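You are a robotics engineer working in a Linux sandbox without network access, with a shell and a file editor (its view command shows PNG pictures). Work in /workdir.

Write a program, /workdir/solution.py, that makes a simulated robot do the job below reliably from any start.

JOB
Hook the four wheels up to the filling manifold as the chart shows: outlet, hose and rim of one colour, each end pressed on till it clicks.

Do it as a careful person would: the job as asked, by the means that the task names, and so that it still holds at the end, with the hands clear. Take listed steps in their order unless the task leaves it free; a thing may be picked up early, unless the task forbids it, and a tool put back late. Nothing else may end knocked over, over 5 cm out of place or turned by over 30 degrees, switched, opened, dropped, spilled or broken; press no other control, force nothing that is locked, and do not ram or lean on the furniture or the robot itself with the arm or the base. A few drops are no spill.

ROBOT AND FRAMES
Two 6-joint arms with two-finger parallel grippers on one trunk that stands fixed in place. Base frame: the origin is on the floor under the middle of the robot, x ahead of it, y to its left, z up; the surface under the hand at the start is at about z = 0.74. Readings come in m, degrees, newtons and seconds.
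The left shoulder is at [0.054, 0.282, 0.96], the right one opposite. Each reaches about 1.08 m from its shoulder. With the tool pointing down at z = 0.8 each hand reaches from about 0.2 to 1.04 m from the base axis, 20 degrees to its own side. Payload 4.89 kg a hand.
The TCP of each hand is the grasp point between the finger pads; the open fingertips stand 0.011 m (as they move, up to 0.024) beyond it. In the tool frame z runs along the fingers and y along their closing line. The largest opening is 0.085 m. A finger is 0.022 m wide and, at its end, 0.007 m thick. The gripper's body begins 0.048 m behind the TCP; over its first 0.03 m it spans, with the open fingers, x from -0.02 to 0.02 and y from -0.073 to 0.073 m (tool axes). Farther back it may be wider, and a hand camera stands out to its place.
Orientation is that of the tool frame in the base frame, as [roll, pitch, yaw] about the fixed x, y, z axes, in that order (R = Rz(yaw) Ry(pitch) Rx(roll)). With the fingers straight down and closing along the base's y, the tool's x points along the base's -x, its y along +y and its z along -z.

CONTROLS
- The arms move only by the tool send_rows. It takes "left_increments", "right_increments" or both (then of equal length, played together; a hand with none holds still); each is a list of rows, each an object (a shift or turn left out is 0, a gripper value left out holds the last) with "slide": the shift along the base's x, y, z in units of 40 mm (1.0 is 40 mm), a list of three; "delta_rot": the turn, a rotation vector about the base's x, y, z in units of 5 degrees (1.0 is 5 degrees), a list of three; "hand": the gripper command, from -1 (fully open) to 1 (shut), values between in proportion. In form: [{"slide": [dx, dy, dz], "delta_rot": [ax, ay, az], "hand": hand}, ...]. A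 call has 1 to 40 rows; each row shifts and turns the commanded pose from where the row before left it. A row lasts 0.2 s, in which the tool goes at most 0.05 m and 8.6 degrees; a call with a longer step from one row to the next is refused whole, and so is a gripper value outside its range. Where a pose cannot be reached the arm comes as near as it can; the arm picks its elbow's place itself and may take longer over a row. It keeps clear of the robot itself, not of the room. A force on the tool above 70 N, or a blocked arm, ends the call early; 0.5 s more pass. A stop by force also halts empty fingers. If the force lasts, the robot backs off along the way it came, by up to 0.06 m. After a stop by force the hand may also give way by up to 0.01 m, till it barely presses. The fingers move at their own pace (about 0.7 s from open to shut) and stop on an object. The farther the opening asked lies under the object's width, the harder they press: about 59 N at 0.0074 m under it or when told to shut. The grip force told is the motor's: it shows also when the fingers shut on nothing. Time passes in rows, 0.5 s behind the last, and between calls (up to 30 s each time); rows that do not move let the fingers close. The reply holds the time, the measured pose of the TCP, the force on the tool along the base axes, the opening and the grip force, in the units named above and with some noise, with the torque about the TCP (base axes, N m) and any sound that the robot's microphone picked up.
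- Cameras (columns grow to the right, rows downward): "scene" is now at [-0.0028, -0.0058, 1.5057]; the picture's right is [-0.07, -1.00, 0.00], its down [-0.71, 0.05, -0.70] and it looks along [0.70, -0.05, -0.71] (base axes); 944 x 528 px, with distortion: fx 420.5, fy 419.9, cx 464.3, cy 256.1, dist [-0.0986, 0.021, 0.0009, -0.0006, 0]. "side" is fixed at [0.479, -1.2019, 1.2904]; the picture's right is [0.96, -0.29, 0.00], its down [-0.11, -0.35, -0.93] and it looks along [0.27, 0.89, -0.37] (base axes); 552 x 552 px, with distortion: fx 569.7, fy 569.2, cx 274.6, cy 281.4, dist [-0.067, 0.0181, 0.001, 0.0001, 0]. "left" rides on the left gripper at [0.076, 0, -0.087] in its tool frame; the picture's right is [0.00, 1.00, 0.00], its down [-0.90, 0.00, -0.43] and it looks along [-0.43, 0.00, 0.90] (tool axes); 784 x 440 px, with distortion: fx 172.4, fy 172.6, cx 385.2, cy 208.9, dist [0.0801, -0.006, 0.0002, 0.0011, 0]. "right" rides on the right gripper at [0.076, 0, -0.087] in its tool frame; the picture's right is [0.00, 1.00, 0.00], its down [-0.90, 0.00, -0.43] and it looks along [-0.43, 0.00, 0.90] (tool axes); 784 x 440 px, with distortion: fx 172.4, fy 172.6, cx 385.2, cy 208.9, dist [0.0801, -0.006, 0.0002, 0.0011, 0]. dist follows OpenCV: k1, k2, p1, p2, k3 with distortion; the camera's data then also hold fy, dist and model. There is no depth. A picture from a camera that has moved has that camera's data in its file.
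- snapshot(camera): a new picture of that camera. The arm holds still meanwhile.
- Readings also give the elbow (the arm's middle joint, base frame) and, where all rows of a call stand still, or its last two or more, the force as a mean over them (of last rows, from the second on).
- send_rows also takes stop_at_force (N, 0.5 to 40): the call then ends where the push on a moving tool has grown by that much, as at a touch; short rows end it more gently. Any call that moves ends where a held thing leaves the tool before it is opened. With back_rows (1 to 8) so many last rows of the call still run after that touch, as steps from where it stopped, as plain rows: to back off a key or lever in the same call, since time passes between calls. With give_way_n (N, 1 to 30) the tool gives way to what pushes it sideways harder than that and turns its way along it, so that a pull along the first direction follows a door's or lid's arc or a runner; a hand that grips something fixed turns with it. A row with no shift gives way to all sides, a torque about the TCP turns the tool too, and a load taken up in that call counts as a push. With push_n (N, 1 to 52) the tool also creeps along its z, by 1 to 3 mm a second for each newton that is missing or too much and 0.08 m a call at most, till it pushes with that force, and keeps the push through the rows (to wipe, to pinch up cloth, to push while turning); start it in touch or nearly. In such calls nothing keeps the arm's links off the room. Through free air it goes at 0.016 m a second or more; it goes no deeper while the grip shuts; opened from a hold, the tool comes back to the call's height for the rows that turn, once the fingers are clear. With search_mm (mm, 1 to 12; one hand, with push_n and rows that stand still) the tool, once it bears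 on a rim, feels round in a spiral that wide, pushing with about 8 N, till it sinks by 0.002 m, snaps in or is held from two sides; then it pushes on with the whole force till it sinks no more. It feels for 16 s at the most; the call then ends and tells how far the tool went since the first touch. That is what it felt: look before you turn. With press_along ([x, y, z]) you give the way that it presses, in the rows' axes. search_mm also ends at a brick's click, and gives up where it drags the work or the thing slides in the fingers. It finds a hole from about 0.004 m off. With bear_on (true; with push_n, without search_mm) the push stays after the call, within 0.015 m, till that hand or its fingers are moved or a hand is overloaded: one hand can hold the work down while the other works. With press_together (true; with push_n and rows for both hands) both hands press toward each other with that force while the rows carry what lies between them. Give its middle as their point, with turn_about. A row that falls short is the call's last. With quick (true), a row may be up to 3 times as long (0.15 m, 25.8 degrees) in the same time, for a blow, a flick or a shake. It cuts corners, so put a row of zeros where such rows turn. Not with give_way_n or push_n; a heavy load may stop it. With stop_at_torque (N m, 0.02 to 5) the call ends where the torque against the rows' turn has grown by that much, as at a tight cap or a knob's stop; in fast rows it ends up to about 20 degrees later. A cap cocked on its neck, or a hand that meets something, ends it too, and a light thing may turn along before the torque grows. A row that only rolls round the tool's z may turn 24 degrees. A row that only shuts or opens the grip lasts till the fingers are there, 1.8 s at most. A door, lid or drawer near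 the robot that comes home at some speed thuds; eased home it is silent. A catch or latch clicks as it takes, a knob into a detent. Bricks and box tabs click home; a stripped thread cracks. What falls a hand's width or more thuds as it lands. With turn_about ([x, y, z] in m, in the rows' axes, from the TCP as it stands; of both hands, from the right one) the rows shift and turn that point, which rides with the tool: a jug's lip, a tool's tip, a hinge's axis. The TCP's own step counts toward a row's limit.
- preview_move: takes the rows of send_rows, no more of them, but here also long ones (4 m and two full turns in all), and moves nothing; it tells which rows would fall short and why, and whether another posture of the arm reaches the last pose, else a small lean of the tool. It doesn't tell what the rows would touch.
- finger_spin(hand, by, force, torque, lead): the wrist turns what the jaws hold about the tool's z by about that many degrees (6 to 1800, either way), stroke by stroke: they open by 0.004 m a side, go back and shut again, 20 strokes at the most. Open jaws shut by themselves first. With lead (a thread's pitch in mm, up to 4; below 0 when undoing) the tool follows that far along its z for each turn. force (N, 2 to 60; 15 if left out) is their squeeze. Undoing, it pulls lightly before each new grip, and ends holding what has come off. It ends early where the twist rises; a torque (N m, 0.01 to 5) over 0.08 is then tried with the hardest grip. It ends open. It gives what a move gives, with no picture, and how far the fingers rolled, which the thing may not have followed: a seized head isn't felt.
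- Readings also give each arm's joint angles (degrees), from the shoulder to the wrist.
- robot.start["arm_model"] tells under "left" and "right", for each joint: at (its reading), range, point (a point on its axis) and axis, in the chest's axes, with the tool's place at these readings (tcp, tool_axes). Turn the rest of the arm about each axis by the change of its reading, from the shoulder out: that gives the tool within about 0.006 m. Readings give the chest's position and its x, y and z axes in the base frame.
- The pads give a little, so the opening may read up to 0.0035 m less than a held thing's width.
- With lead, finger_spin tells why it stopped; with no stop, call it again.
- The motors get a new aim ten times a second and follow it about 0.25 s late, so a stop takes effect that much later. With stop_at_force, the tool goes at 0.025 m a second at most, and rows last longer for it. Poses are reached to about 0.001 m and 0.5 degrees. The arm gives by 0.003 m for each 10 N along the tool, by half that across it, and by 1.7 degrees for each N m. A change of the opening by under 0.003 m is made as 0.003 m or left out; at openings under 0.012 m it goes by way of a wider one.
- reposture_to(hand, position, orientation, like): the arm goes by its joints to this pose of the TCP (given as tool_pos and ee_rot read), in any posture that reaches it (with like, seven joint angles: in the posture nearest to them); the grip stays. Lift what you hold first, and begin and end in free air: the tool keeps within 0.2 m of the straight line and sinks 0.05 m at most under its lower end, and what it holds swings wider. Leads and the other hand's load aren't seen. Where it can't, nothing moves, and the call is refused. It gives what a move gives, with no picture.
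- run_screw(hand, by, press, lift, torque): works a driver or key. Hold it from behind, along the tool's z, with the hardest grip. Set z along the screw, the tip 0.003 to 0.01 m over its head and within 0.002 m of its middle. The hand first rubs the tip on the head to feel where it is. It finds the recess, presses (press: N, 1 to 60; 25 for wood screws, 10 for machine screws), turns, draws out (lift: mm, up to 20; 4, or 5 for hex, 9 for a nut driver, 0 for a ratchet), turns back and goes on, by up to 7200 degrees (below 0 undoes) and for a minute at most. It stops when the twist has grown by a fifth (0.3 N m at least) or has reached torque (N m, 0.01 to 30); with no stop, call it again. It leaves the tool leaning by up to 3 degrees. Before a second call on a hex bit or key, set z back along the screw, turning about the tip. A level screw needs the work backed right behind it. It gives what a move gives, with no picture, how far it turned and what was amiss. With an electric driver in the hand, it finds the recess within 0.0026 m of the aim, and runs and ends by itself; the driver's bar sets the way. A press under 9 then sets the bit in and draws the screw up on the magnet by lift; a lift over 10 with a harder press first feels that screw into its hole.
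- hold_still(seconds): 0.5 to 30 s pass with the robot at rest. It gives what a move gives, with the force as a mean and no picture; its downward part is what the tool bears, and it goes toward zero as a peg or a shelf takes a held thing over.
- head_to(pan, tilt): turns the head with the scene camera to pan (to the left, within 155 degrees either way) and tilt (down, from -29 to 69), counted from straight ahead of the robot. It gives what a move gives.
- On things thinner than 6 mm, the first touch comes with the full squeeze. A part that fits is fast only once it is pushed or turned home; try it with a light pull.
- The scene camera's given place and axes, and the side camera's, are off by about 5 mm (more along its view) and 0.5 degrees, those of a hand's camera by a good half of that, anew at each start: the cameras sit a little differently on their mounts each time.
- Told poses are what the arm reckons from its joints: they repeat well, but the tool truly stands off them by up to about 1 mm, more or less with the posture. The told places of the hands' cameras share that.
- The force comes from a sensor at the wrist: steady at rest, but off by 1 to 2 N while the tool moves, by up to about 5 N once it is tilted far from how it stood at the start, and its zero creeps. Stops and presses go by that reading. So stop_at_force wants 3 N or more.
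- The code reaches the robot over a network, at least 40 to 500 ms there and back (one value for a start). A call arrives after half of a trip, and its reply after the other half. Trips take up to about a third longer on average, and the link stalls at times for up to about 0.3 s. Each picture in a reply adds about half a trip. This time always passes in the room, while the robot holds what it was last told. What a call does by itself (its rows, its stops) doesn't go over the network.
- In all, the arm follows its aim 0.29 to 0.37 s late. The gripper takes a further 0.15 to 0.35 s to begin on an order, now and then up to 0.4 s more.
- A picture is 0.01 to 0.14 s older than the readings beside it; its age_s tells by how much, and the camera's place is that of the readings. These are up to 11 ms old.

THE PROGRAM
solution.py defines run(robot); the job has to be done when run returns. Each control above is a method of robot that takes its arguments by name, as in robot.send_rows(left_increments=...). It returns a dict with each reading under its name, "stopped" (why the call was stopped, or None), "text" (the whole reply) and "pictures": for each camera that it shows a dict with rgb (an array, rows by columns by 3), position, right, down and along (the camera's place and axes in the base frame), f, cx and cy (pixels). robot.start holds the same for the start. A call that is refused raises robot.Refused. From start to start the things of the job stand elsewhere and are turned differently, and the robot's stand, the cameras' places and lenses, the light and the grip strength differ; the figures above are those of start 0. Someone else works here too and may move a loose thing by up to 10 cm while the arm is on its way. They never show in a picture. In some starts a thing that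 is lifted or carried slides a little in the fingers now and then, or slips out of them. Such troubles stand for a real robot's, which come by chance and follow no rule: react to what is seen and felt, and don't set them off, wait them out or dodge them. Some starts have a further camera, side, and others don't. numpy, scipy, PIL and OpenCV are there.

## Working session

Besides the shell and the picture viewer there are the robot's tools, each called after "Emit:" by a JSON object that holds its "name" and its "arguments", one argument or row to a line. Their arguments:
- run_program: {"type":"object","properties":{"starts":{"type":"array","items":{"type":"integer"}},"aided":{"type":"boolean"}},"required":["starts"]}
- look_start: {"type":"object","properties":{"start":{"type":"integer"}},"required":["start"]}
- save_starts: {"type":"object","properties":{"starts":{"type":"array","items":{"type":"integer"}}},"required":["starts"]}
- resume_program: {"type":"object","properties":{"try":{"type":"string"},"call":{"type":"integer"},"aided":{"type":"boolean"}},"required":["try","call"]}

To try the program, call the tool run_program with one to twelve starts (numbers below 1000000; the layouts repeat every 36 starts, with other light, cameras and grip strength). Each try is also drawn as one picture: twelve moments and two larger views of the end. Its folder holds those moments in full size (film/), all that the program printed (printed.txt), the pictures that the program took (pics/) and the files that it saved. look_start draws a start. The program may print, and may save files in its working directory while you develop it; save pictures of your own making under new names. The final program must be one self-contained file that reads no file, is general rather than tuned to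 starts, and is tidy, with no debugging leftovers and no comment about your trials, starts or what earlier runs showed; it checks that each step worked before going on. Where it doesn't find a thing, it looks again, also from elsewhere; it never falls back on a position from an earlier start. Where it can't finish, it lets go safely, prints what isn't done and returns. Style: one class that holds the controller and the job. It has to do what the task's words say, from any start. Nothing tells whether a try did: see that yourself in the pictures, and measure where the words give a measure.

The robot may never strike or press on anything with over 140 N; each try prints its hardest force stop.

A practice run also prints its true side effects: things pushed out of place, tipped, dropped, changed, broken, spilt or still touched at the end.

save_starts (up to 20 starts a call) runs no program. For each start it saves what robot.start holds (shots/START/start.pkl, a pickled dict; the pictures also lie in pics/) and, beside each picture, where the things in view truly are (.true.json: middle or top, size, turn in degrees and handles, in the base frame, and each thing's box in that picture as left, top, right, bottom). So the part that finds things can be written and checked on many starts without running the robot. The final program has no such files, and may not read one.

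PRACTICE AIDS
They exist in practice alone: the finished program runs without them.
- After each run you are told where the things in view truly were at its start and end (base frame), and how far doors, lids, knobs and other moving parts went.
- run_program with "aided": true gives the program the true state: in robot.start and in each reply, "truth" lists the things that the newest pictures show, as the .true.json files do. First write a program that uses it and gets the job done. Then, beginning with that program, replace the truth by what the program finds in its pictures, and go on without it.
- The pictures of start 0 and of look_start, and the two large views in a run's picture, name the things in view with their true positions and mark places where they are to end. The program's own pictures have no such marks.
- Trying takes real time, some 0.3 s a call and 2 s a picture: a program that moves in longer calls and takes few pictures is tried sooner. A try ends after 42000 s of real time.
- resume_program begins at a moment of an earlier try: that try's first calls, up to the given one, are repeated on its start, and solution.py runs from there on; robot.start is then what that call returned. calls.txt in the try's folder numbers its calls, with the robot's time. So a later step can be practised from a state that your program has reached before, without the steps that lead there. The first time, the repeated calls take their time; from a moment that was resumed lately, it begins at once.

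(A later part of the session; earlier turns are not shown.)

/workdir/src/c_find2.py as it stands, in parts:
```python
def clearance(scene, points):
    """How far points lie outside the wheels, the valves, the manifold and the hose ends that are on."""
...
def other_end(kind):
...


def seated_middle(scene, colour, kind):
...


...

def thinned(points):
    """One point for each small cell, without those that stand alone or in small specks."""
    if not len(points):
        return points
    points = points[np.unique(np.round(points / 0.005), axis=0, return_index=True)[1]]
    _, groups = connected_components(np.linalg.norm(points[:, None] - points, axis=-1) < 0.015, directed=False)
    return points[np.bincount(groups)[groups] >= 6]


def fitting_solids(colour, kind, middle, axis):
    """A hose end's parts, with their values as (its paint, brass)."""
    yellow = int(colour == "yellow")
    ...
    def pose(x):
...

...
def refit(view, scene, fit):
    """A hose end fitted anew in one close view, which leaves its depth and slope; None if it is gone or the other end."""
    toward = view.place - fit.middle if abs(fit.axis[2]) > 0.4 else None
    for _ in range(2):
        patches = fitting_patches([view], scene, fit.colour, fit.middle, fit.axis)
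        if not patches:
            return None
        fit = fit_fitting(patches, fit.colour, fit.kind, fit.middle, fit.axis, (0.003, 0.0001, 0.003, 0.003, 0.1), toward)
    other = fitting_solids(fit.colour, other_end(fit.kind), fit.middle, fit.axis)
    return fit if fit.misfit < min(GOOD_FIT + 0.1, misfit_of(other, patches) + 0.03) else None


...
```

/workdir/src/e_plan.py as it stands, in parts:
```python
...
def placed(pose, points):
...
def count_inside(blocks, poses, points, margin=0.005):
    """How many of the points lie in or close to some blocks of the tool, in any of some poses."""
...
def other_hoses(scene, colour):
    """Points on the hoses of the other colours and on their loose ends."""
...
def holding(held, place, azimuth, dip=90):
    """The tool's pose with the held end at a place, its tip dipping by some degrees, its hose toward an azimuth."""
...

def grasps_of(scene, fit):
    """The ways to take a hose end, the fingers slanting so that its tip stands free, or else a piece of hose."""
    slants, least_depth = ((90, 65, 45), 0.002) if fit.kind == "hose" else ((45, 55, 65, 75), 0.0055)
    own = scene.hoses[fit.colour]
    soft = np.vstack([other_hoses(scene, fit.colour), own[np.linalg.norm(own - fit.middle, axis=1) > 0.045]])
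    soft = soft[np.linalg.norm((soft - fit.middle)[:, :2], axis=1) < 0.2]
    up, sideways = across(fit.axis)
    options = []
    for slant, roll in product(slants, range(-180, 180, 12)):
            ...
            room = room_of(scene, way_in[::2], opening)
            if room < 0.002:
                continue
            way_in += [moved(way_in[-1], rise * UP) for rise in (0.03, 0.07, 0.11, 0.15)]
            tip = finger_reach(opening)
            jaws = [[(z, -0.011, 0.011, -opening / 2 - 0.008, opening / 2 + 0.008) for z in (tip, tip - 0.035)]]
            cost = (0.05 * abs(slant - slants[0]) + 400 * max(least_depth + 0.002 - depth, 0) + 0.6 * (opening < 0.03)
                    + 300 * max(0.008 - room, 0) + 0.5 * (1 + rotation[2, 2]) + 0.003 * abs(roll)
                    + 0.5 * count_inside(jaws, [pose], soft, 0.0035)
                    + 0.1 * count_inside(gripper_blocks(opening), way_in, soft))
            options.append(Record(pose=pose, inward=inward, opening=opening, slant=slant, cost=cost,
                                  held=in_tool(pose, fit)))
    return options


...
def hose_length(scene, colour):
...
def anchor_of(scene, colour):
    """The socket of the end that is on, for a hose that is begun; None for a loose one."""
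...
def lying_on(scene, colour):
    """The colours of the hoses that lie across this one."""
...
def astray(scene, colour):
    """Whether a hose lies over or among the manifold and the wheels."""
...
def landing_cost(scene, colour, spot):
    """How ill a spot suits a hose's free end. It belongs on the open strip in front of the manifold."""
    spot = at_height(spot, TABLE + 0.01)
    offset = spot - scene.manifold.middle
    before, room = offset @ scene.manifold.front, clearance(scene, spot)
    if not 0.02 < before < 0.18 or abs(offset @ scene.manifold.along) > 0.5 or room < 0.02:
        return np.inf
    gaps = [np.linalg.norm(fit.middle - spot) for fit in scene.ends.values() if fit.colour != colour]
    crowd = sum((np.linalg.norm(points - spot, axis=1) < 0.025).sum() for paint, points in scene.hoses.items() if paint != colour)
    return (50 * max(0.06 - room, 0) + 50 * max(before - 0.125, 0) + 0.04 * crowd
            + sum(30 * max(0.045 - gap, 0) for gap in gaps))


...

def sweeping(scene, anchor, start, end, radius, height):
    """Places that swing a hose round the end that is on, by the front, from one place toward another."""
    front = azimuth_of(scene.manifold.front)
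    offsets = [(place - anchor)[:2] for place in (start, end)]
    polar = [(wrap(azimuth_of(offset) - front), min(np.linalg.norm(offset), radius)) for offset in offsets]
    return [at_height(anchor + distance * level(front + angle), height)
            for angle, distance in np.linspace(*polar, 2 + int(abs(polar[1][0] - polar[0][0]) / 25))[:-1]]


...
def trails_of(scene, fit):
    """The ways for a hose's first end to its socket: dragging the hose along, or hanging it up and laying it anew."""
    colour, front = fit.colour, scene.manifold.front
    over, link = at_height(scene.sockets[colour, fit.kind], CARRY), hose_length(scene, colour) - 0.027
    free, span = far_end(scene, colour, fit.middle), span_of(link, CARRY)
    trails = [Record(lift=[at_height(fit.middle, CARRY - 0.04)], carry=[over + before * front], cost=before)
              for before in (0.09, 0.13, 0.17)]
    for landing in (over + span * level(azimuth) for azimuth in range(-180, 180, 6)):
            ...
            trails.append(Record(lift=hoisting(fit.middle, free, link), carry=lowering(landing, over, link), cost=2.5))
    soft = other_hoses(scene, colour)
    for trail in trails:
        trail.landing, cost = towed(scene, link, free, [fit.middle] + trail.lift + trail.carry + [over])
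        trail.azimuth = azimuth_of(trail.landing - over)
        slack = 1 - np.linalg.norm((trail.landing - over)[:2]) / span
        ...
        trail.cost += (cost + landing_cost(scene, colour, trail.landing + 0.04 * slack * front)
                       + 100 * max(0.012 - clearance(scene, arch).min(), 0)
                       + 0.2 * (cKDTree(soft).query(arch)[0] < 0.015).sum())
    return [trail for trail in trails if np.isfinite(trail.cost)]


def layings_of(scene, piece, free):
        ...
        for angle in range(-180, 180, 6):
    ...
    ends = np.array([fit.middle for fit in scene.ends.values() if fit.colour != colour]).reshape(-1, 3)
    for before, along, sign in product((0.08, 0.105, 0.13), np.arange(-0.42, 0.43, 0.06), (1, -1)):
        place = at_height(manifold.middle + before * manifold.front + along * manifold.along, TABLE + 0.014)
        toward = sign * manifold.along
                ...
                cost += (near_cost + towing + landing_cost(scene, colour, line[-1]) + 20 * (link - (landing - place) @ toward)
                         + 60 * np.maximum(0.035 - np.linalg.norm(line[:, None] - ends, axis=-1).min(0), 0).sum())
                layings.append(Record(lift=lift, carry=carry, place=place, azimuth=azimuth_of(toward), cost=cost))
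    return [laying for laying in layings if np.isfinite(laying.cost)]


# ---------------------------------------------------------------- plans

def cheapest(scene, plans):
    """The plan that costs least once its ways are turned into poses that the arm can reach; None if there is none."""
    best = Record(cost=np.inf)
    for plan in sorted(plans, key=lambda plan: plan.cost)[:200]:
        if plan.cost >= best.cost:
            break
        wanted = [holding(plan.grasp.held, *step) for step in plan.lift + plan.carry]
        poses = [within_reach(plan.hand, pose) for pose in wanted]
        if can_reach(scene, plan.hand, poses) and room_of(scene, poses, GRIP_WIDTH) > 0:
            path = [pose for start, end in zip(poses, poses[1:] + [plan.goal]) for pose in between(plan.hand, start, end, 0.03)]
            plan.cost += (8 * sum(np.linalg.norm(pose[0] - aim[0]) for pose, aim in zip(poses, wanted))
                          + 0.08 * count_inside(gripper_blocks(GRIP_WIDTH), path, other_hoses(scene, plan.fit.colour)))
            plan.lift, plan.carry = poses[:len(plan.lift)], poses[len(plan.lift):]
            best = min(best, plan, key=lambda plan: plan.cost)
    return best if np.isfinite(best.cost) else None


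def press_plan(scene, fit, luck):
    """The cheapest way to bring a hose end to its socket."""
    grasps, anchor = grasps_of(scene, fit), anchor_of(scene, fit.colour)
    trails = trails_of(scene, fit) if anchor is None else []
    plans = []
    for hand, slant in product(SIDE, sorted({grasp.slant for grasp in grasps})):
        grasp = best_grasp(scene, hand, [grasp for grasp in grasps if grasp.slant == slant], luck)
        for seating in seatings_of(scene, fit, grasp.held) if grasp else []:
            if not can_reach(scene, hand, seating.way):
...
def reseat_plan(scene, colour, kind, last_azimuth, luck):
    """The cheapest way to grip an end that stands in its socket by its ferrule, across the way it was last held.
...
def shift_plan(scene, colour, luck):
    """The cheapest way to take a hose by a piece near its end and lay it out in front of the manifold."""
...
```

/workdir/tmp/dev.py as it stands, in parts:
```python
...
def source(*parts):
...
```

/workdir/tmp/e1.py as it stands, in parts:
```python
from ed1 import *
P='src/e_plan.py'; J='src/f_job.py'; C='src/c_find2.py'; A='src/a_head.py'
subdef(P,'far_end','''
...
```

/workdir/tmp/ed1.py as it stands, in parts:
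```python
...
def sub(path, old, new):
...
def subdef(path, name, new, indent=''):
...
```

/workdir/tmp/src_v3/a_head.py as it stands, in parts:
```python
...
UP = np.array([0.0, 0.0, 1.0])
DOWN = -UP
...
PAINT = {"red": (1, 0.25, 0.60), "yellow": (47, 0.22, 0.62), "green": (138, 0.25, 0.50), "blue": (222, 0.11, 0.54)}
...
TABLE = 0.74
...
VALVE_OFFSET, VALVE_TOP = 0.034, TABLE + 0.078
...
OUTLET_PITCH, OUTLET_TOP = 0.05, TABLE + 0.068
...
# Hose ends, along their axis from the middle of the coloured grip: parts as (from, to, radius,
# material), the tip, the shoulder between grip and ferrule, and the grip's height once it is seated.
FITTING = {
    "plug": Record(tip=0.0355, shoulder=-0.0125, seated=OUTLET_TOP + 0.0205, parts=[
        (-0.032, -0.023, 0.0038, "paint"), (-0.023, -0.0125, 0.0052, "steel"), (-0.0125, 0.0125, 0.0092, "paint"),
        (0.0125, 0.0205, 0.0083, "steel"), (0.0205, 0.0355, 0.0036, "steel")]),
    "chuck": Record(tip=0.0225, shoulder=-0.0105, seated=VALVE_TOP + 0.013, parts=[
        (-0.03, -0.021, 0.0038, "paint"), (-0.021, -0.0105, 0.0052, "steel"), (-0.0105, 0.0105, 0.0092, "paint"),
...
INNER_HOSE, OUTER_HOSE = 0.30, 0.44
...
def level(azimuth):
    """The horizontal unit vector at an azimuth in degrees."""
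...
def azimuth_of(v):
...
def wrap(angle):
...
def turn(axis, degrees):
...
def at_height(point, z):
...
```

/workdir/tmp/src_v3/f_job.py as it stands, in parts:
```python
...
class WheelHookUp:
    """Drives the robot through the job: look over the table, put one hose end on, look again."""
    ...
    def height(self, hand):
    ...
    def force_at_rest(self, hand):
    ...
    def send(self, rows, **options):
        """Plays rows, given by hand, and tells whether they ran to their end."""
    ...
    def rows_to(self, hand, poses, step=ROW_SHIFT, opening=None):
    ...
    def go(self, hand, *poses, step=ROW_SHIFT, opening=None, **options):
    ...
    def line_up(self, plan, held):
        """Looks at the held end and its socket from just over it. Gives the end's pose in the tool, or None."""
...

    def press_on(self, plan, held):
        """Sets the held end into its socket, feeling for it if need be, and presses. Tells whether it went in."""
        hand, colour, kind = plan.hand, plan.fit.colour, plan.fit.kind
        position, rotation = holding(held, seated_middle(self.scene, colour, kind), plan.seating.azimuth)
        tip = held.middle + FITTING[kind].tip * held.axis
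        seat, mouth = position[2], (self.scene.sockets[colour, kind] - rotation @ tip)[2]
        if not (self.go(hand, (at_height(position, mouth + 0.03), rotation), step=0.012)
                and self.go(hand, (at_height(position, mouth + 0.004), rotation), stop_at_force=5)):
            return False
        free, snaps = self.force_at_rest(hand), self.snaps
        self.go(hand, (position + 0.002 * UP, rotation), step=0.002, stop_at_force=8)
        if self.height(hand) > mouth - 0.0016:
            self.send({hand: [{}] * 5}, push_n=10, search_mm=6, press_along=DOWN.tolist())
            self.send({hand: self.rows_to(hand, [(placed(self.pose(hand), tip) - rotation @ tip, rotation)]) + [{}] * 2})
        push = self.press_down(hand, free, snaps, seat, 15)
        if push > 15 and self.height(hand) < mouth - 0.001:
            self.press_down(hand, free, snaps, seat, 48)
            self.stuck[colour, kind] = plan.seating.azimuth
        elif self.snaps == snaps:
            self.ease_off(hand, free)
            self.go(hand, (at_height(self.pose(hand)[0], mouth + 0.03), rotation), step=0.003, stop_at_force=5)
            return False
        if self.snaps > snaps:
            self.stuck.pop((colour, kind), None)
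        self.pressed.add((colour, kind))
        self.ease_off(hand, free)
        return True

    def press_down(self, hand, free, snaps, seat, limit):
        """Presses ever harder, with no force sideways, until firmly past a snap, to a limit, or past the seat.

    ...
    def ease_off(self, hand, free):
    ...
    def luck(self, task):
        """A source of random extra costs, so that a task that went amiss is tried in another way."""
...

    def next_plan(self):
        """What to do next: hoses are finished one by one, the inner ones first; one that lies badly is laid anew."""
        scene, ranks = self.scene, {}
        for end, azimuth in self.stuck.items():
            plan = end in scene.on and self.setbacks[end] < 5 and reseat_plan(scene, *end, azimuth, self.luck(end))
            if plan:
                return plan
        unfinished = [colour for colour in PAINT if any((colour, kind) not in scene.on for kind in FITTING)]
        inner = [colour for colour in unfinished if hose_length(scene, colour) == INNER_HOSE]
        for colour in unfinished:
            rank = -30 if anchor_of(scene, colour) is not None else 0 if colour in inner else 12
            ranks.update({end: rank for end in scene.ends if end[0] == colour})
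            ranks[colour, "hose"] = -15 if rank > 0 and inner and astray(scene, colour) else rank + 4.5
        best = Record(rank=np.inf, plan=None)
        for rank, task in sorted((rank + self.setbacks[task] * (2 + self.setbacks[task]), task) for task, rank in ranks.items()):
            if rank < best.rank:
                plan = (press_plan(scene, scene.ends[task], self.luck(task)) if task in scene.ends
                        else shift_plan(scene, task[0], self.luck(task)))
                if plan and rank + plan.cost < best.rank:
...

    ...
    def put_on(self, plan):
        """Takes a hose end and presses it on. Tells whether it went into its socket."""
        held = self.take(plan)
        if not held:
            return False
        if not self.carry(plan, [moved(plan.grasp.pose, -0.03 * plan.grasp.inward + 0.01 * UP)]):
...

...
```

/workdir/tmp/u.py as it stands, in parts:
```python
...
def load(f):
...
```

View /workdir/tmp/o.png

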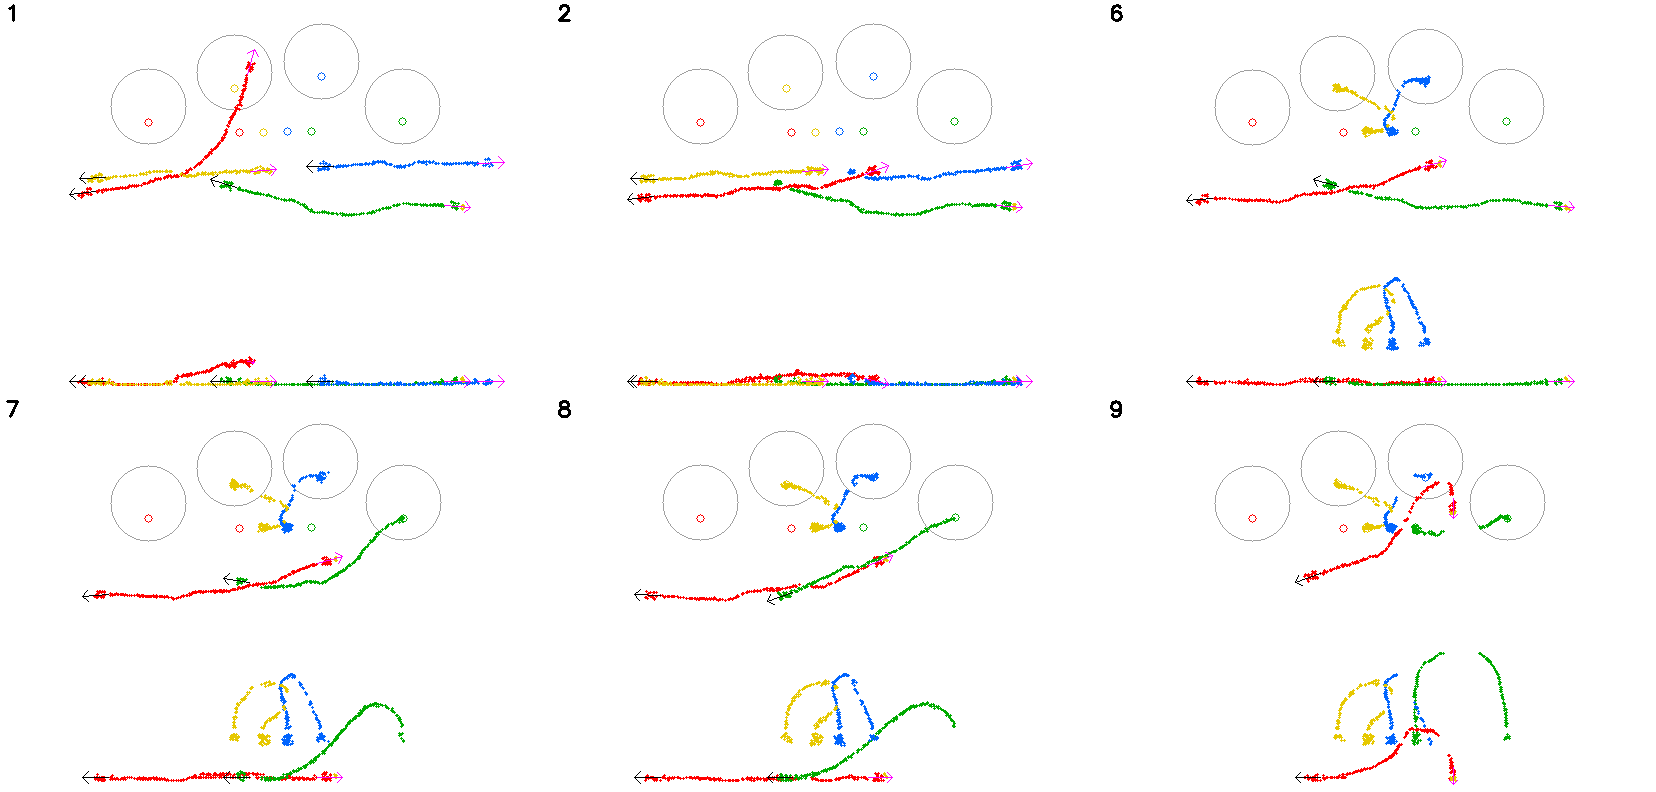

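```bash
cd /workdir && cat > tmp/e2.py <<'E'
from ed1 import *
P='src/e_plan.py'; J='src/f_job.py'; C='src/c_find2.py'; A='src/a_head.py'
subdef(C,'thinned','''
def thinned(points):
    """One point for each small cell, without those that stand alone or in small specks."""
    if not len(points):
        return points
    points = points[np.unique(np.round(points / 0.005), axis=0, return_index=True)[1]]
    gaps = np.linalg.norm(points[:, None] - points, axis=-1)
    count, groups = connected_components(gaps < 0.015, directed=False)
    sizes = np.array([gaps[groups == group][:, groups == group].max() for group in range(count)])
    return points[(np.bincount(groups)[groups] >= 6) & (sizes[groups] > 0.024)]
''')
sub(P,'+ 0.5 * count_inside(jaws, [pose], soft, 0.0035)','+ count_inside(jaws, [pose], soft, 0.0035)')
sub(P,'abs(offset @ scene.manifold.along) > 0.5 or','abs(offset @ scene.manifold.along) > 0.56 or')
sub(P,'''    soft = other_hoses(scene, colour)
    for trail in trails:
''','''    soft = other_hoses(scene, colour)
    onward = bearing(scene, scene.sockets[colour, other_end(fit.kind)] - over)
    for trail in trails:
''')
sub(P,'''                       + 100 * max(0.012 - clearance(scene, arch).min(), 0)
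''','''                       + max(abs(bearing(scene, trail.landing - over) - onward) - 130, 0) / 25
                       + 100 * max(0.012 - clearance(scene, arch).min(), 0)
''')
subdef(P,'sweeping','''
def bearing(scene, offset):
    """The azimuth of an offset, counted from the manifold's front."""
    return wrap(azimuth_of(offset) - azimuth_of(scene.manifold.front))


def sweeping(scene, anchor, start, end, radius, height):
    """Places that swing a hose round the end that is on, by the front, from one place toward another."""
    polar = [(bearing(scene, place - anchor), min(np.linalg.norm((place - anchor)[:2]), radius)) for place in (start, end)]
    return [at_height(anchor + distance * level(azimuth_of(scene.manifold.front) + angle), height)
            for angle, distance in np.linspace(*polar, 2 + int(abs(polar[1][0] - polar[0][0]) / 25))[:-1]]
''')
sub(P,'''    for before, along, sign in product((0.08, 0.105, 0.13), np.arange(-0.42, 0.43, 0.06), (1, -1)):
''','''    lying = cKDTree(other_hoses(scene, colour))
    for before, along, sign in product((0.07, 0.095, 0.12, 0.145), np.arange(-0.48, 0.49, 0.06), (1, -1)):
''')
sub(P,'''                         + 60 * np.maximum(0.035 - np.linalg.norm(line[:, None] - ends, axis=-1).min(0), 0).sum())
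''','''                         + 100 * np.maximum(0.035 - np.linalg.norm(line[:, None] - ends, axis=-1).min(0), 0).sum()
                         + 0.4 * (lying.query(line)[0] < 0.018).sum())
''')
sub(P,'''# ---------------------------------------------------------------- plans
''','''# ---------------------------------------------------------------- plans

def turn_of(scene, colour):
    """How long a hose may wait. One that is begun goes first, then one that lies in the way.

    The others fill the row of outlets from its middle, so that no outlet is left between two hoses.
    """
    if anchor_of(scene, colour) is not None:
        return -30
    if astray(scene, colour):
        return -12
    taken = [scene.sockets[paint, "plug"] for paint, _ in scene.on] or [scene.manifold.middle]
    apart = np.linalg.norm(taken - scene.sockets[colour, "plug"], axis=1).min() > 1.2 * OUTLET_PITCH
    return 3 * (hose_length(scene, colour) == OUTER_HOSE) + 9 * apart


def ranked_tasks(scene):
    """A rank for each end to put on and each hose to lay anew. A hose that lies on another is cleared away first."""
    turns = {colour: turn_of(scene, colour) for colour in PAINT if any((colour, kind) not in scene.on for kind in FITTING)}
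    covers = {colour: [paint for paint in lying_on(scene, colour) if paint in turns] for colour in turns}
    own = {colour: rank + 8 * bool(covers[colour]) for colour, rank in turns.items()}
    ranks = {end: own[end[0]] for end in scene.ends}
    for colour in turns:
        ranks[colour, "hose"] = 4.5 + min([own[colour]] + [turns[paint] for paint in turns if colour in covers[paint]])
    return ranks

''')
subdef(J,'next_plan','''
    def next_plan(self):
        """What to do next: reseat an end that is stuck, or else the task with the best rank and the cheapest plan."""
        scene = self.scene
        for end, azimuth in self.stuck.items():
            plan = end in scene.on and self.setbacks[end] < 5 and reseat_plan(scene, *end, azimuth, self.luck(end))
            if plan:
                return plan
        best = Record(rank=np.inf, plan=None)
        for rank, task in sorted((rank + self.setbacks[task] * (2 + self.setbacks[task]), task)
                                 for task, rank in ranked_tasks(scene).items()):
            if rank < best.rank:
                plan = (press_plan(scene, scene.ends[task], self.luck(task)) if task in scene.ends
                        else shift_plan(scene, task[0], self.luck(task)))
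                if plan and rank + plan.cost < best.rank:
                    best = Record(rank=rank + plan.cost, plan=plan)
        return best.plan
''','    ')
# entry check
sub(A,'''# material), the tip, the shoulder between grip and ferrule, and the grip's height once it is seated.''',
'''# material), the tip, the shoulder between grip and ferrule, the grip's height once it is seated,
# and the depth to which a firm push takes the tip only inside its socket.''')
sub(A,'seated=OUTLET_TOP + 0.0205, parts','seated=OUTLET_TOP + 0.0205, entry=0.0055, parts')
sub(A,'seated=VALVE_TOP + 0.013, parts','seated=VALVE_TOP + 0.013, entry=0.0018, parts')
subdef(J,'press_on','''
    def press_on(self, plan, held):
        """Sets the held end into its socket, feeling for it if need be, and presses. Tells whether it went in."""
        hand, end, fitting = plan.hand, (plan.fit.colour, plan.fit.kind), FITTING[plan.fit.kind]
        position, rotation = holding(held, seated_middle(self.scene, *end), plan.seating.azimuth)
        tip = held.middle + fitting.tip * held.axis
        seat, mouth = position[2], (self.scene.sockets[end] - rotation @ tip)[2]
        if not (self.go(hand, (at_height(position, mouth + 0.03), rotation), step=0.012)
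                and self.go(hand, (at_height(position, mouth + 0.004), rotation), stop_at_force=5)):
            return False
        free, snaps = self.force_at_rest(hand), self.snaps
        self.go(hand, (position + 0.002 * UP, rotation), step=0.002, stop_at_force=8)
        if self.height(hand) > mouth - 0.0016:
            self.send({hand: [{}] * 5}, push_n=10, search_mm=5, press_along=DOWN.tolist())
            self.send({hand: self.rows_to(hand, [(placed(self.pose(hand), tip) - rotation @ tip, rotation)]) + [{}] * 2})
        beside = self.height(hand) < mouth - 0.0115
        inside = (not beside and self.press_down(hand, free, snaps, seat, 18) > 18
                  and self.height(hand) < mouth - fitting.entry)
        if inside or self.snaps > snaps:
            self.press_down(hand, free, snaps, seat, 48)
            self.pressed.add(end)
            self.stuck[end] = plan.seating.azimuth
        if self.snaps > snaps:
            del self.stuck[end]
        self.ease_off(hand, free)
        if inside or self.snaps > snaps:
            return True
        self.go(hand, (at_height(self.pose(hand)[0], mouth + 0.03), rotation), step=0.003, stop_at_force=5)
        return False
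''','    ')
sub(J,'''        for _ in range(2):
            seen = self.line_up(plan, held)
            if not seen:
                break
            held = seen
            if self.press_on(plan, held):
''','''        for pivot in (0, 7, -7, 0):
            seen = self.line_up(plan, held)
            if not seen:
                break
            held = seen
            if self.press_on(plan, pivoted(held, pivot)):
''')
sub(J,'''"""Takes a hose end and presses it on. Tells whether it went into its socket."""''','''"""Takes a hose end and presses it on. Tells whether it went into its socket.

        An end that misses its socket may have turned between the pads, so the next tries allow for that.
        """''')
sub(P,'''def grasps_of(''','''def pivoted(held, degrees):
    """A held end as it would sit after turning between the pads."""
    axis = turn((0, 1, 0), degrees) @ held.axis
    return Record(middle=held.middle + 0.004 * (axis - held.axis), axis=axis)


def grasps_of(''')
E
PYTHONPATH=tmp python tmp/e2.py && ./build.sh "WheelHookUp.MOST_STEPS=18" && cat > tmp/d3.py <<'E'
import sys; sys.path.insert(0,'tmp')
from dev import *
exec(open('solution.py').read()); G=globals()
import sys
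_logf=sys.stdout
for f in sys.argv[1:]:
    s=pickle.load(open(f,'rb'))
    brass=[fit.middle+0.017*fit.axis for fit in s.ends.values() if fit.kind=='chuck' and fit.colour!='yellow']+[s.sockets[e] for e in s.on if e[0]!='yellow' and e[1]=='chuck']
    for b in brass: s.hoses['yellow']=s.hoses['yellow'][np.linalg.norm(s.hoses['yellow']-b,axis=1)>0.012]
    s.hoses={c:thinned(p) for c,p in s.hoses.items()}
    j=WheelHookUp.__new__(WheelHookUp); j.scene=s; j.stuck={}; j.setbacks=Counter(); j.random=np.random.default_rng(0)
    print('==',f,{c:lying_on(s,c) for c in PAINT if lying_on(s,c)},{c[0]+k[0]:v for (c,k),v in ranked_tasks(s).items()}); j.next_plan()
E
python tmp/d3.py runs/019_start24/scene0[12678].pkl runs/019_start30/scene0[145].pkl runs/019_start2/scene0[1469].pkl
```

```text
== runs/019_start24/scene01.pkl {'red': ['yellow'], 'yellow': ['red']} {'rp': -4, 'rc': -4, 'gp': np.int64(12), 'gc': np.int64(12), 'bp': np.int64(0), 'bc': np.int64(0), 'yc': np.int64(8), 'yp': np.int64(8), 'rh': 0.5, 'yh': -7.5, 'gh': np.float64(16.5), 'bh': np.float64(4.5)}
    plan 5.0s yellow shift right yellow hose cost 3.4 | grasp c1.6 slant 90 open 0.027 az 92 at [0.72 0.08 0.74] beyond 0.06 | hang False to [ 0.68 -0.49  0.78] az 90
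STEP 0 right yellow hose cost 3.4 | grasp c1.6 slant 90 open 0.027 az 92 at [0.72 0.08 0.74] beyond 0.06 | hang False to [ 0.68 -0.49  0.78] az 90
== runs/019_start24/scene02.pkl {'green': ['red'], 'blue': ['red']} {'rp': np.int64(12), 'rc': np.int64(12), 'gc': np.int64(20), 'bc': np.int64(8), 'yc': np.int64(0), 'yp': np.int64(0), 'rh': np.float64(4.5), 'yh': np.float64(4.5), 'gh': np.float64(24.5), 'bh': np.float64(12.5)}
    plan 0.6s yellow chuck right yellow chuck cost 4.9 | grasp c2.5 slant 55 open 0.027 az 93 at [0.72 0.03 0.75] | seat az 90 c0.0 | hang False land [0.73 0.25]
    plan 0.9s yellow plug left yellow plug cost 4.3 | grasp c0.4 slant 45 open 0.036 az -92 at [0.7  0.38 0.75] | seat az 70 c0.0 | hang True land [0.71 0.23]
STEP 0 left yellow plug cost 4.3 | grasp c0.4 slant 45 open 0.036 az -92 at [0.7  0.38 0.75] | seat az 70 c0.0 | hang True land [0.71 0.23]
== runs/019_start24/scene06.pkl {'red': ['green'], 'green': ['red']} {'rp': np.int64(11), 'rc': np.int64(11), 'gc': np.int64(11), 'gp': np.int64(11), 'rh': np.float64(7.5), 'gh': np.float64(7.5)}
    plan 5.4s green shift right green hose cost 2.6 | grasp c0.7 slant 90 open 0.036 az 77 at [ 0.66 -0.29  0.74] beyond 0.06 | hang False to [ 0.68 -0.49  0.78] az 90
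    plan 5.7s red shift right red hose cost 2.5 | grasp c0.7 slant 90 open 0.036 az 111 at [ 0.71 -0.05  0.74] beyond 0.06 | hang False to [ 0.71 -0.48  0.78] az 90
STEP 0 right red hose cost 2.5 | grasp c0.7 slant 90 open 0.036 az 111 at [ 0.71 -0.05  0.74] beyond 0.06 | hang False to [ 0.71 -0.48  0.78] az 90
== runs/019_start24/scene07.pkl {'green': ['red']} {'rp': np.int64(3), 'rc': np.int64(3), 'gp': -22, 'rh': -25.5, 'gh': -17.5}
    plan 5.8s red shift left red hose cost 2.8 | grasp c0.0 slant 90 open 0.036 az -95 at [0.66 0.32 0.75] beyond 0.06 | hang False to [0.73 0.43 0.77] az -90
STEP 0 left red hose cost 2.8 | grasp c0.0 slant 90 open 0.036 az -95 at [0.66 0.32 0.75] beyond 0.06 | hang False to [0.73 0.43 0.77] az -90
== runs/019_start24/scene08.pkl {'red': ['green'], 'green': ['red']} {'rp': np.int64(11), 'rc': np.int64(11), 'gp': -22, 'rh': -25.5, 'gh': -17.5}
    plan 5.9s red shift left red hose cost 1.8 | grasp c0.0 slant 90 open 0.036 az -94 at [0.66 0.32 0.75] beyond 0.06 | hang False to [0.7  0.49 0.77] az -90
STEP 0 left red hose cost 1.8 | grasp c0.0 slant 90 open 0.036 az -94 at [0.66 0.32 0.75] beyond 0.06 | hang False to [0.7  0.49 0.77] az -90
== runs/019_start30/scene01.pkl {} {'rp': np.int64(12), 'rc': np.int64(12), 'gc': -12, 'gp': -12, 'bp': np.int64(0), 'bc': np.int64(0), 'yc': np.int64(0), 'yp': np.int64(0), 'rh': np.float64(16.5), 'yh': np.float64(4.5), 'gh': -7.5, 'bh': np.float64(4.5)}
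    plan 1.3s green chuck right green chuck cost 6.0 | grasp c0.1 slant 45 open 0.036 az 93 at [ 0.69 -0.35  0.75] | seat az 110 c0.0 | hang True land [0.68 0.08]
    plan 0.2s green plug None
    plan 4.2s green shift right green hose cost 5.6 | grasp c0.4 slant 90 open 0.036 az -133 at [0.75 0.03 0.78] beyond 0.10 | hang True to [ 0.68 -0.06  0.77] az -90
STEP 0 right green chuck cost 6.0 | grasp c0.1 slant 45 open 0.036 az 93 at [ 0.69 -0.35  0.75] | seat az 110 c0.0 | hang True land [0.68 0.08]
== runs/019_start30/scene04.pkl {'red': ['green'], 'green': ['red']} {'rp': np.int64(20), 'rc': np.int64(20), 'gp': np.int64(11), 'gc': np.int64(11), 'yc': np.int64(0), 'yp': np.int64(0), 'rh': np.float64(7.5), 'yh': np.float64(4.5), 'gh': np.float64(15.5)}
    plan 0.5s yellow chuck left yellow chuck cost 4.4 | grasp c0.5 slant 45 open 0.036 az 97 at [0.74 0.1  0.75] | seat az -100 c0.0 | hang True land [ 0.71 -0.04]
    plan 0.7s yellow plug left yellow plug cost 6.8 | grasp c0.1 slant 45 open 0.036 az -85 at [0.7  0.44 0.75] | seat az -110 c0.0 | hang True land [ 0.71 -0.18]
STEP 0 left yellow chuck cost 4.4 | grasp c0.5 slant 45 open 0.036 az 97 at [0.74 0.1  0.75] | seat az -100 c0.0 | hang True land [ 0.71 -0.04]
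== runs/019_start30/scene05.pkl {'red': ['green'], 'green': ['red']} {'rp': np.int64(11), 'rc': np.int64(11), 'gp': np.int64(11), 'gc': np.int64(11), 'yp': -30, 'rh': np.float64(7.5), 'yh': -25.5, 'gh': np.float64(7.5)}
    plan 0.1s yellow plug None
    plan 1.5s yellow shift left yellow hose cost 7.6 | grasp c0.1 slant 90 open 0.036 az -67 at [0.9  0.07 0.88] beyond 0.21 | hang False to [0.83 0.03 0.9 ] az 42
STEP 0 left yellow hose cost 7.6 | grasp c0.1 slant 90 open 0.036 az -67 at [0.9  0.07 0.88] beyond 0.21 | hang False to [0.83 0.03 0.9 ] az 42
== runs/019_start2/scene01.pkl {'red': ['green'], 'green': ['red']} {'rp': np.int64(20), 'rc': np.int64(20), 'gp': np.int64(20), 'gc': np.int64(20), 'bp': np.int64(0), 'bc': np.int64(0), 'yc': np.int64(0), 'yp': np.int64(0), 'rh': np.float64(16.5), 'yh': np.float64(4.5), 'gh': np.float64(16.5), 'bh': np.float64(4.5)}
    plan 0.3s blue chuck right blue chuck cost 7.3 | grasp c3.0 slant 55 open 0.027 az 92 at [ 0.74 -0.41  0.75] | seat az 100 c0.0 | hang True land [ 0.72 -0.02]
    plan 0.3s blue plug left blue plug cost 4.7 | grasp c3.1 slant 65 open 0.027 az -89 at [ 0.73 -0.07  0.75] | seat az -90 c0.3 | hang False land [ 0.73 -0.28]
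    plan 0.7s yellow chuck left yellow chuck cost 5.2 | grasp c0.1 slant 45 open 0.036 az 96 at [0.72 0.03 0.75] | seat az -100 c0.0 | hang True land [ 0.69 -0.05]
    plan 1.0s yellow plug right yellow plug cost 4.4 | grasp c0.1 slant 45 open 0.036 az -85 at [0.69 0.38 0.75] | seat az 110 c0.0 | hang False land [0.71 0.13]
STEP 0 right yellow plug cost 4.4 | grasp c0.1 slant 45 open 0.036 az -85 at [0.69 0.38 0.75] | seat az 110 c0.0 | hang False land [0.71 0.13]
== runs/019_start2/scene04.pkl {'red': ['green'], 'green': ['red']} {'rp': np.int64(11), 'rc': np.int64(11), 'gp': np.int64(20), 'gc': np.int64(20), 'bp': np.int64(0), 'bc': np.int64(0), 'rh': np.float64(15.5), 'gh': np.float64(7.5), 'bh': np.float64(4.5)}
    plan 0.2s blue chuck right blue chuck cost 10.8 | grasp c1.3 slant 65 open 0.036 az 93 at [ 0.74 -0.41  0.75] | seat az 30 c0.0 | hang True land [ 0.72 -0.02]
    plan 0.3s blue plug right blue plug cost 8.9 | grasp c3.1 slant 65 open 0.027 az -90 at [ 0.73 -0.07  0.75] | seat az 100 c0.1 | hang True land [0.69 0.12]
    plan 2.6s blue shift right blue hose cost 7.2 | grasp c2.1 slant 90 open 0.036 az -86 at [ 0.74 -0.16  0.74] beyond 0.10 | hang True to [0.71 0.01 0.78] az -90
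    plan 5.1s green shift left green hose cost 3.3 | grasp c1.4 slant 65 open 0.036 az -61 at [0.65 0.12 0.75] beyond 0.06 | hang False to [0.7  0.43 0.78] az -90
STEP 0 right blue plug cost 8.9 | grasp c3.1 slant 65 open 0.027 az -90 at [ 0.73 -0.07  0.75] | seat az 100 c0.1 | hang True land [0.69 0.12]
== runs/019_start2/scene06.pkl {'red': ['green'], 'green': ['red']} {'rp': np.int64(11), 'rc': np.int64(11), 'gp': np.int64(11), 'gc': np.int64(11), 'rh': np.float64(7.5), 'gh': np.float64(7.5)}
    plan 5.4s green shift left green hose cost 3.9 | grasp c2.0 slant 90 open 0.036 az -61 at [0.65 0.11 0.75] beyond 0.06 | hang False to [0.7  0.43 0.77] az -90
    plan 5.6s red shift right red hose cost 7.8 | grasp c3.4 slant 90 open 0.027 az -82 at [0.64 0.2  0.74] beyond 0.06 | hang True to [0.7  0.19 0.78] az -90
    plan 0.8s green chuck right green chuck cost 1.9 | grasp c0.1 slant 45 open 0.036 az 104 at [ 0.68 -0.31  0.75] | seat az 110 c0.0 | hang False land [0.65 0.03]
    plan 1.1s green plug right green plug cost 17.1 | grasp c10.2 slant 45 open 0.036 az -67 at [0.63 0.16 0.75] | seat az 90 c0.0 | hang True land [0.68 0.24]
    plan 1.8s red chuck left red chuck cost 4.6 | grasp c0.3 slant 45 open 0.036 az 57 at [ 0.64 -0.22  0.75] | seat az -100 c0.0 | hang True land [ 0.68 -0.15]
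    plan 1.8s red plug right red plug cost 6.9 | grasp c0.1 slant 45 open 0.036 az -84 at [0.63 0.25 0.75] | seat az -50 c0.0 | hang True land [ 0.68 -0.34]
STEP 0 left green hose cost 3.9 | grasp c2.0 slant 90 open 0.036 az -61 at [0.65 0.11 0.75] beyond 0.06 | hang False to [0.7  0.43 0.77] az -90
== runs/019_start2/scene09.pkl {} {'gp': np.int64(3), 'gc': np.int64(3), 'gh': np.float64(7.5)}
    plan 0.8s green chuck right green chuck cost 1.5 | grasp c0.1 slant 45 open 0.036 az 102 at [ 0.68 -0.31  0.75] | seat az 110 c0.0 | hang False land [0.65 0.03]
    plan 1.6s green plug right green plug cost 6.8 | grasp c0.6 slant 55 open 0.036 az -79 at [0.62 0.17 0.75] | seat az -10 c0.0 | hang True land [ 0.76 -0.51]
STEP 0 right green chuck cost 1.5 | grasp c0.1 slant 45 open 0.036 az 102 at [ 0.68 -0.31  0.75] | seat az 110 c0.0 | hang False land [0.65 0.03]
```

```bash
cd /workdir && cat > tmp/d2.py <<'E'
import sys; sys.path.insert(0,'tmp')
from dev import *
exec(source()); G=globals()
from itertools import combinations
def rises(A,B):
    off=A[:,None]-B[B[:,2]<TABLE+0.03]
    near=(np.linalg.norm(off[...,:2],axis=-1)<0.011)&(abs(off[...,2])<0.025)
    k=near.any(1)
    return ((off[...,2]*near).sum(1)[k]/near.sum(1)[k]), off[near][:,2]
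for f in sorted(glob.glob('runs/01[89]*/scene*.pkl')):
    s=pickle.load(open(f,'rb'))
    brass=[fit.middle+0.017*fit.axis for fit in s.ends.values() if fit.kind=='chuck' and fit.colour!='yellow']+[s.sockets[e] for e in s.on if e[0]!='yellow' and e[1]=='chuck']
    for b in brass: s.hoses['yellow']=s.hoses['yellow'][np.linalg.norm(s.hoses['yellow']-b,axis=1)>0.012]
    s.hoses={c:thinned(p) for c,p in s.hoses.items()}
    for a,b in combinations(PAINT,2):
        if any(all((c,k) in s.on for k in FITTING) for c in (a,b)): continue
        x,px=rises(s.hoses[a],s.hoses[b]); y,py=rises(s.hoses[b],s.hoses[a])
        if len(x)+len(y)>2: print(f[5:-4],a,b,'over %d/%d under %d/%d  mean %.1f'%((x>0.003).sum(),len(x),(y>0.003).sum(),len(y),1000*px.mean()))
E
python tmp/d2.py 2>&1 | grep -v 'Warn\|ret =\|  print'
```

```text
018_start0/scene01 green blue over 5/24 under 6/27  mean 0.3
018_start0/scene02 green blue over 2/19 under 6/23  mean -1.1
018_start0/scene03 green blue over 2/22 under 5/25  mean -0.6
018_start12/scene01 red blue over 8/8 under 0/3  mean 6.6
018_start12/scene02 red green over 6/30 under 0/27  mean 1.4
018_start12/scene02 red blue over 3/23 under 3/18  mean 0.2
018_start12/scene03 red green over 6/25 under 1/25  mean 0.9
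018_start12/scene03 red blue over 4/15 under 5/18  mean -0.6
018_start12/scene03 yellow blue over 7/8 under 1/9  mean 13.3
018_start12/scene04 red green over 7/30 under 5/21  mean 0.6
018_start12/scene04 red blue over 4/23 under 3/17  mean 0.6
018_start12/scene05 red green over 5/9 under 0/5  mean 0.3
018_start12/scene06 red green over 2/17 under 3/13  mean -2.1
018_start12/scene06 red blue over 5/10 under 0/4  mean 3.9
018_start15/scene01 green blue over 0/7 under 11/11  mean -7.7
018_start15/scene02 red blue over 0/4 under 6/6  mean -17.3
018_start15/scene04 yellow green over 8/8 under 0/4  mean 10.3
018_start15/scene06 red green over 0/9 under 14/14  mean -18.7
018_start17/scene03 yellow green over 6/6 under 0/4  mean 10.3
018_start17/scene04 yellow blue over 10/10 under 0/9  mean 20.0
018_start17/scene05 yellow green over 1/2 under 0/3  mean 3.5
018_start17/scene05 yellow blue over 10/10 under 0/8  mean 21.4
018_start17/scene06 yellow blue over 8/9 under 0/10  mean 16.1
018_start17/scene07 yellow blue over 6/7 under 0/11  mean 18.2
018_start17/scene08 yellow blue over 11/11 under 0/10  mean 16.6
018_start3/scene01 red green over 0/2 under 1/6  mean 0.7
018_start3/scene02 red green over 0/40 under 36/55  mean -4.5
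018_start3/scene03 red green over 0/30 under 16/33  mean -3.3
018_start3/scene04 red green over 0/35 under 22/38  mean -4.4
018_start3/scene05 red green over 0/38 under 28/50  mean -4.0
018_start3/scene06 red green over 1/36 under 29/48  mean -4.0
018_start3/scene06 yellow green over 0/1 under 0/2  mean 0.0
018_start3/scene07 red green over 0/41 under 34/48  mean -4.4
018_start3/scene08 red green over 0/31 under 25/43  mean -3.6
018_start3/scene09 red green over 0/33 under 20/45  mean -2.9
018_start31/scene01 red green over 2/8 under 0/6  mean 1.1
018_start31/scene01 red blue over 3/11 under 2/9  mean 0.4
018_start31/scene02 red yellow over 0/4 under 7/7  mean -16.6
018_start31/scene02 red green over 1/15 under 0/9  mean 1.1
018_start31/scene03 red green over 3/10 under 0/5  mean 1.5
018_start31/scene04 red green over 4/14 under 0/5  mean 1.7
018_start31/scene05 red green over 1/12 under 0/7  mean 0.8
018_start31/scene06 red green over 5/12 under 0/3  mean 2.0
018_start31/scene07 red green over 7/18 under 24/36  mean 2.4
018_start5/scene04 red blue over 0/12 under 7/7  mean -20.3
018_start6/scene01 red yellow over 8/27 under 4/18  mean 1.2
018_start6/scene02 red green over 5/12 under 0/8  mean 2.5
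018_start6/scene02 red blue over 0/2 under 0/1  mean -2.0
018_start6/scene03 red yellow over 0/2 under 0/1  mean 2.0
018_start6/scene03 red green over 12/14 under 1/10  mean 6.8
018_start6/scene03 red blue over 0/5 under 2/3  mean -4.6
018_start6/scene04 red green over 5/14 under 0/12  mean 3.8
018_start6/scene05 red green over 9/15 under 0/8  mean 3.7
018_start6/scene06 red green over 7/13 under 0/8  mean 4.1
018_start6/scene07 red yellow over 2/3 under 0/1  mean 4.7
018_start6/scene07 red green over 8/12 under 0/8  mean 5.1
018_start6/scene08 red green over 3/15 under 0/10  mean 2.1
019_start12/scene01 red green over 2/4 under 1/4  mean 2.0
019_start12/scene01 red blue over 11/14 under 0/7  mean 7.3
019_start12/scene02 red green over 7/7 under 0/9  mean 4.9
019_start12/scene02 red blue over 17/18 under 0/15  mean 15.0
019_start12/scene03 red green over 16/41 under 2/40  mean 2.3
019_start12/scene04 red green over 15/46 under 1/35  mean 1.5
019_start12/scene05 red green over 20/49 under 4/42  mean 1.0
019_start12/scene06 red yellow over 0/2 under 3/3  mean -17.0
019_start12/scene06 red green over 11/28 under 1/24  mean 1.2
019_start12/scene06 yellow green over 8/9 under 1/6  mean 11.7
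019_start12/scene07 red green over 14/27 under 0/30  mean 2.4
019_start12/scene10 red green over 4/4 under 0/4  mean 11.2
019_start2/scene01 red green over 5/48 under 18/48  mean -1.4
019_start2/scene02 red green over 10/58 under 24/58  mean -1.2
019_start2/scene03 red green over 2/48 under 19/50  mean -2.2
019_start2/scene04 red green over 7/52 under 17/49  mean -0.4
019_start2/scene05 red green over 9/50 under 19/53  mean -1.6
019_start2/scene06 red green over 8/47 under 20/47  mean -1.8
019_start2/scene07 red green over 12/57 under 25/56  mean -1.3
019_start24/scene01 red yellow over 19/25 under 4/20  mean 11.2
019_start24/scene02 red green over 23/23 under 0/14  mean 16.5
019_start24/scene02 red blue over 8/16 under 0/21  mean 3.0
019_start24/scene03 red green over 26/39 under 6/32  mean 8.2
019_start24/scene03 red blue over 9/11 under 0/17  mean 4.7
019_start24/scene03 yellow green over 4/4 under 0/2  mean 19.0
019_start24/scene04 red green over 21/36 under 8/32  mean 6.6
019_start24/scene04 red blue over 9/16 under 0/19  mean 5.2
019_start24/scene05 red green over 9/12 under 2/7  mean 4.8
019_start24/scene06 red green over 8/20 under 4/13  mean 1.5
019_start24/scene07 red green over 10/18 under 0/23  mean 3.2
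019_start24/scene08 red green over 5/36 under 20/38  mean -3.6
019_start26/scene01 green blue over 3/5 under 0/4  mean 3.7
019_start26/scene02 yellow green over 10/14 under 3/24  mean 4.1
019_start26/scene02 green blue over 15/34 under 7/30  mean 1.5
019_start26/scene03 green blue over 18/39 under 10/28  mean 0.5
019_start26/scene04 green blue over 23/41 under 6/32  mean 3.1
019_start26/scene05 red blue over 1/11 under 0/5  mean 0.1
019_start30/scene01 green blue over 0/4 under 1/1  mean -7.5
019_start30/scene02 red green over 10/73 under 26/88  mean -0.7
019_start30/scene03 red green over 8/73 under 24/84  mean -0.4
019_start30/scene04 red green over 8/87 under 24/95  mean -1.1
019_start30/scene05 red green over 11/77 under 22/84  mean -0.7
019_start30/scene06 red green over 1/4 under 1/3  mean -0.8
019_start7/scene02 red yellow over 0/4 under 9/9  mean -11.5
```

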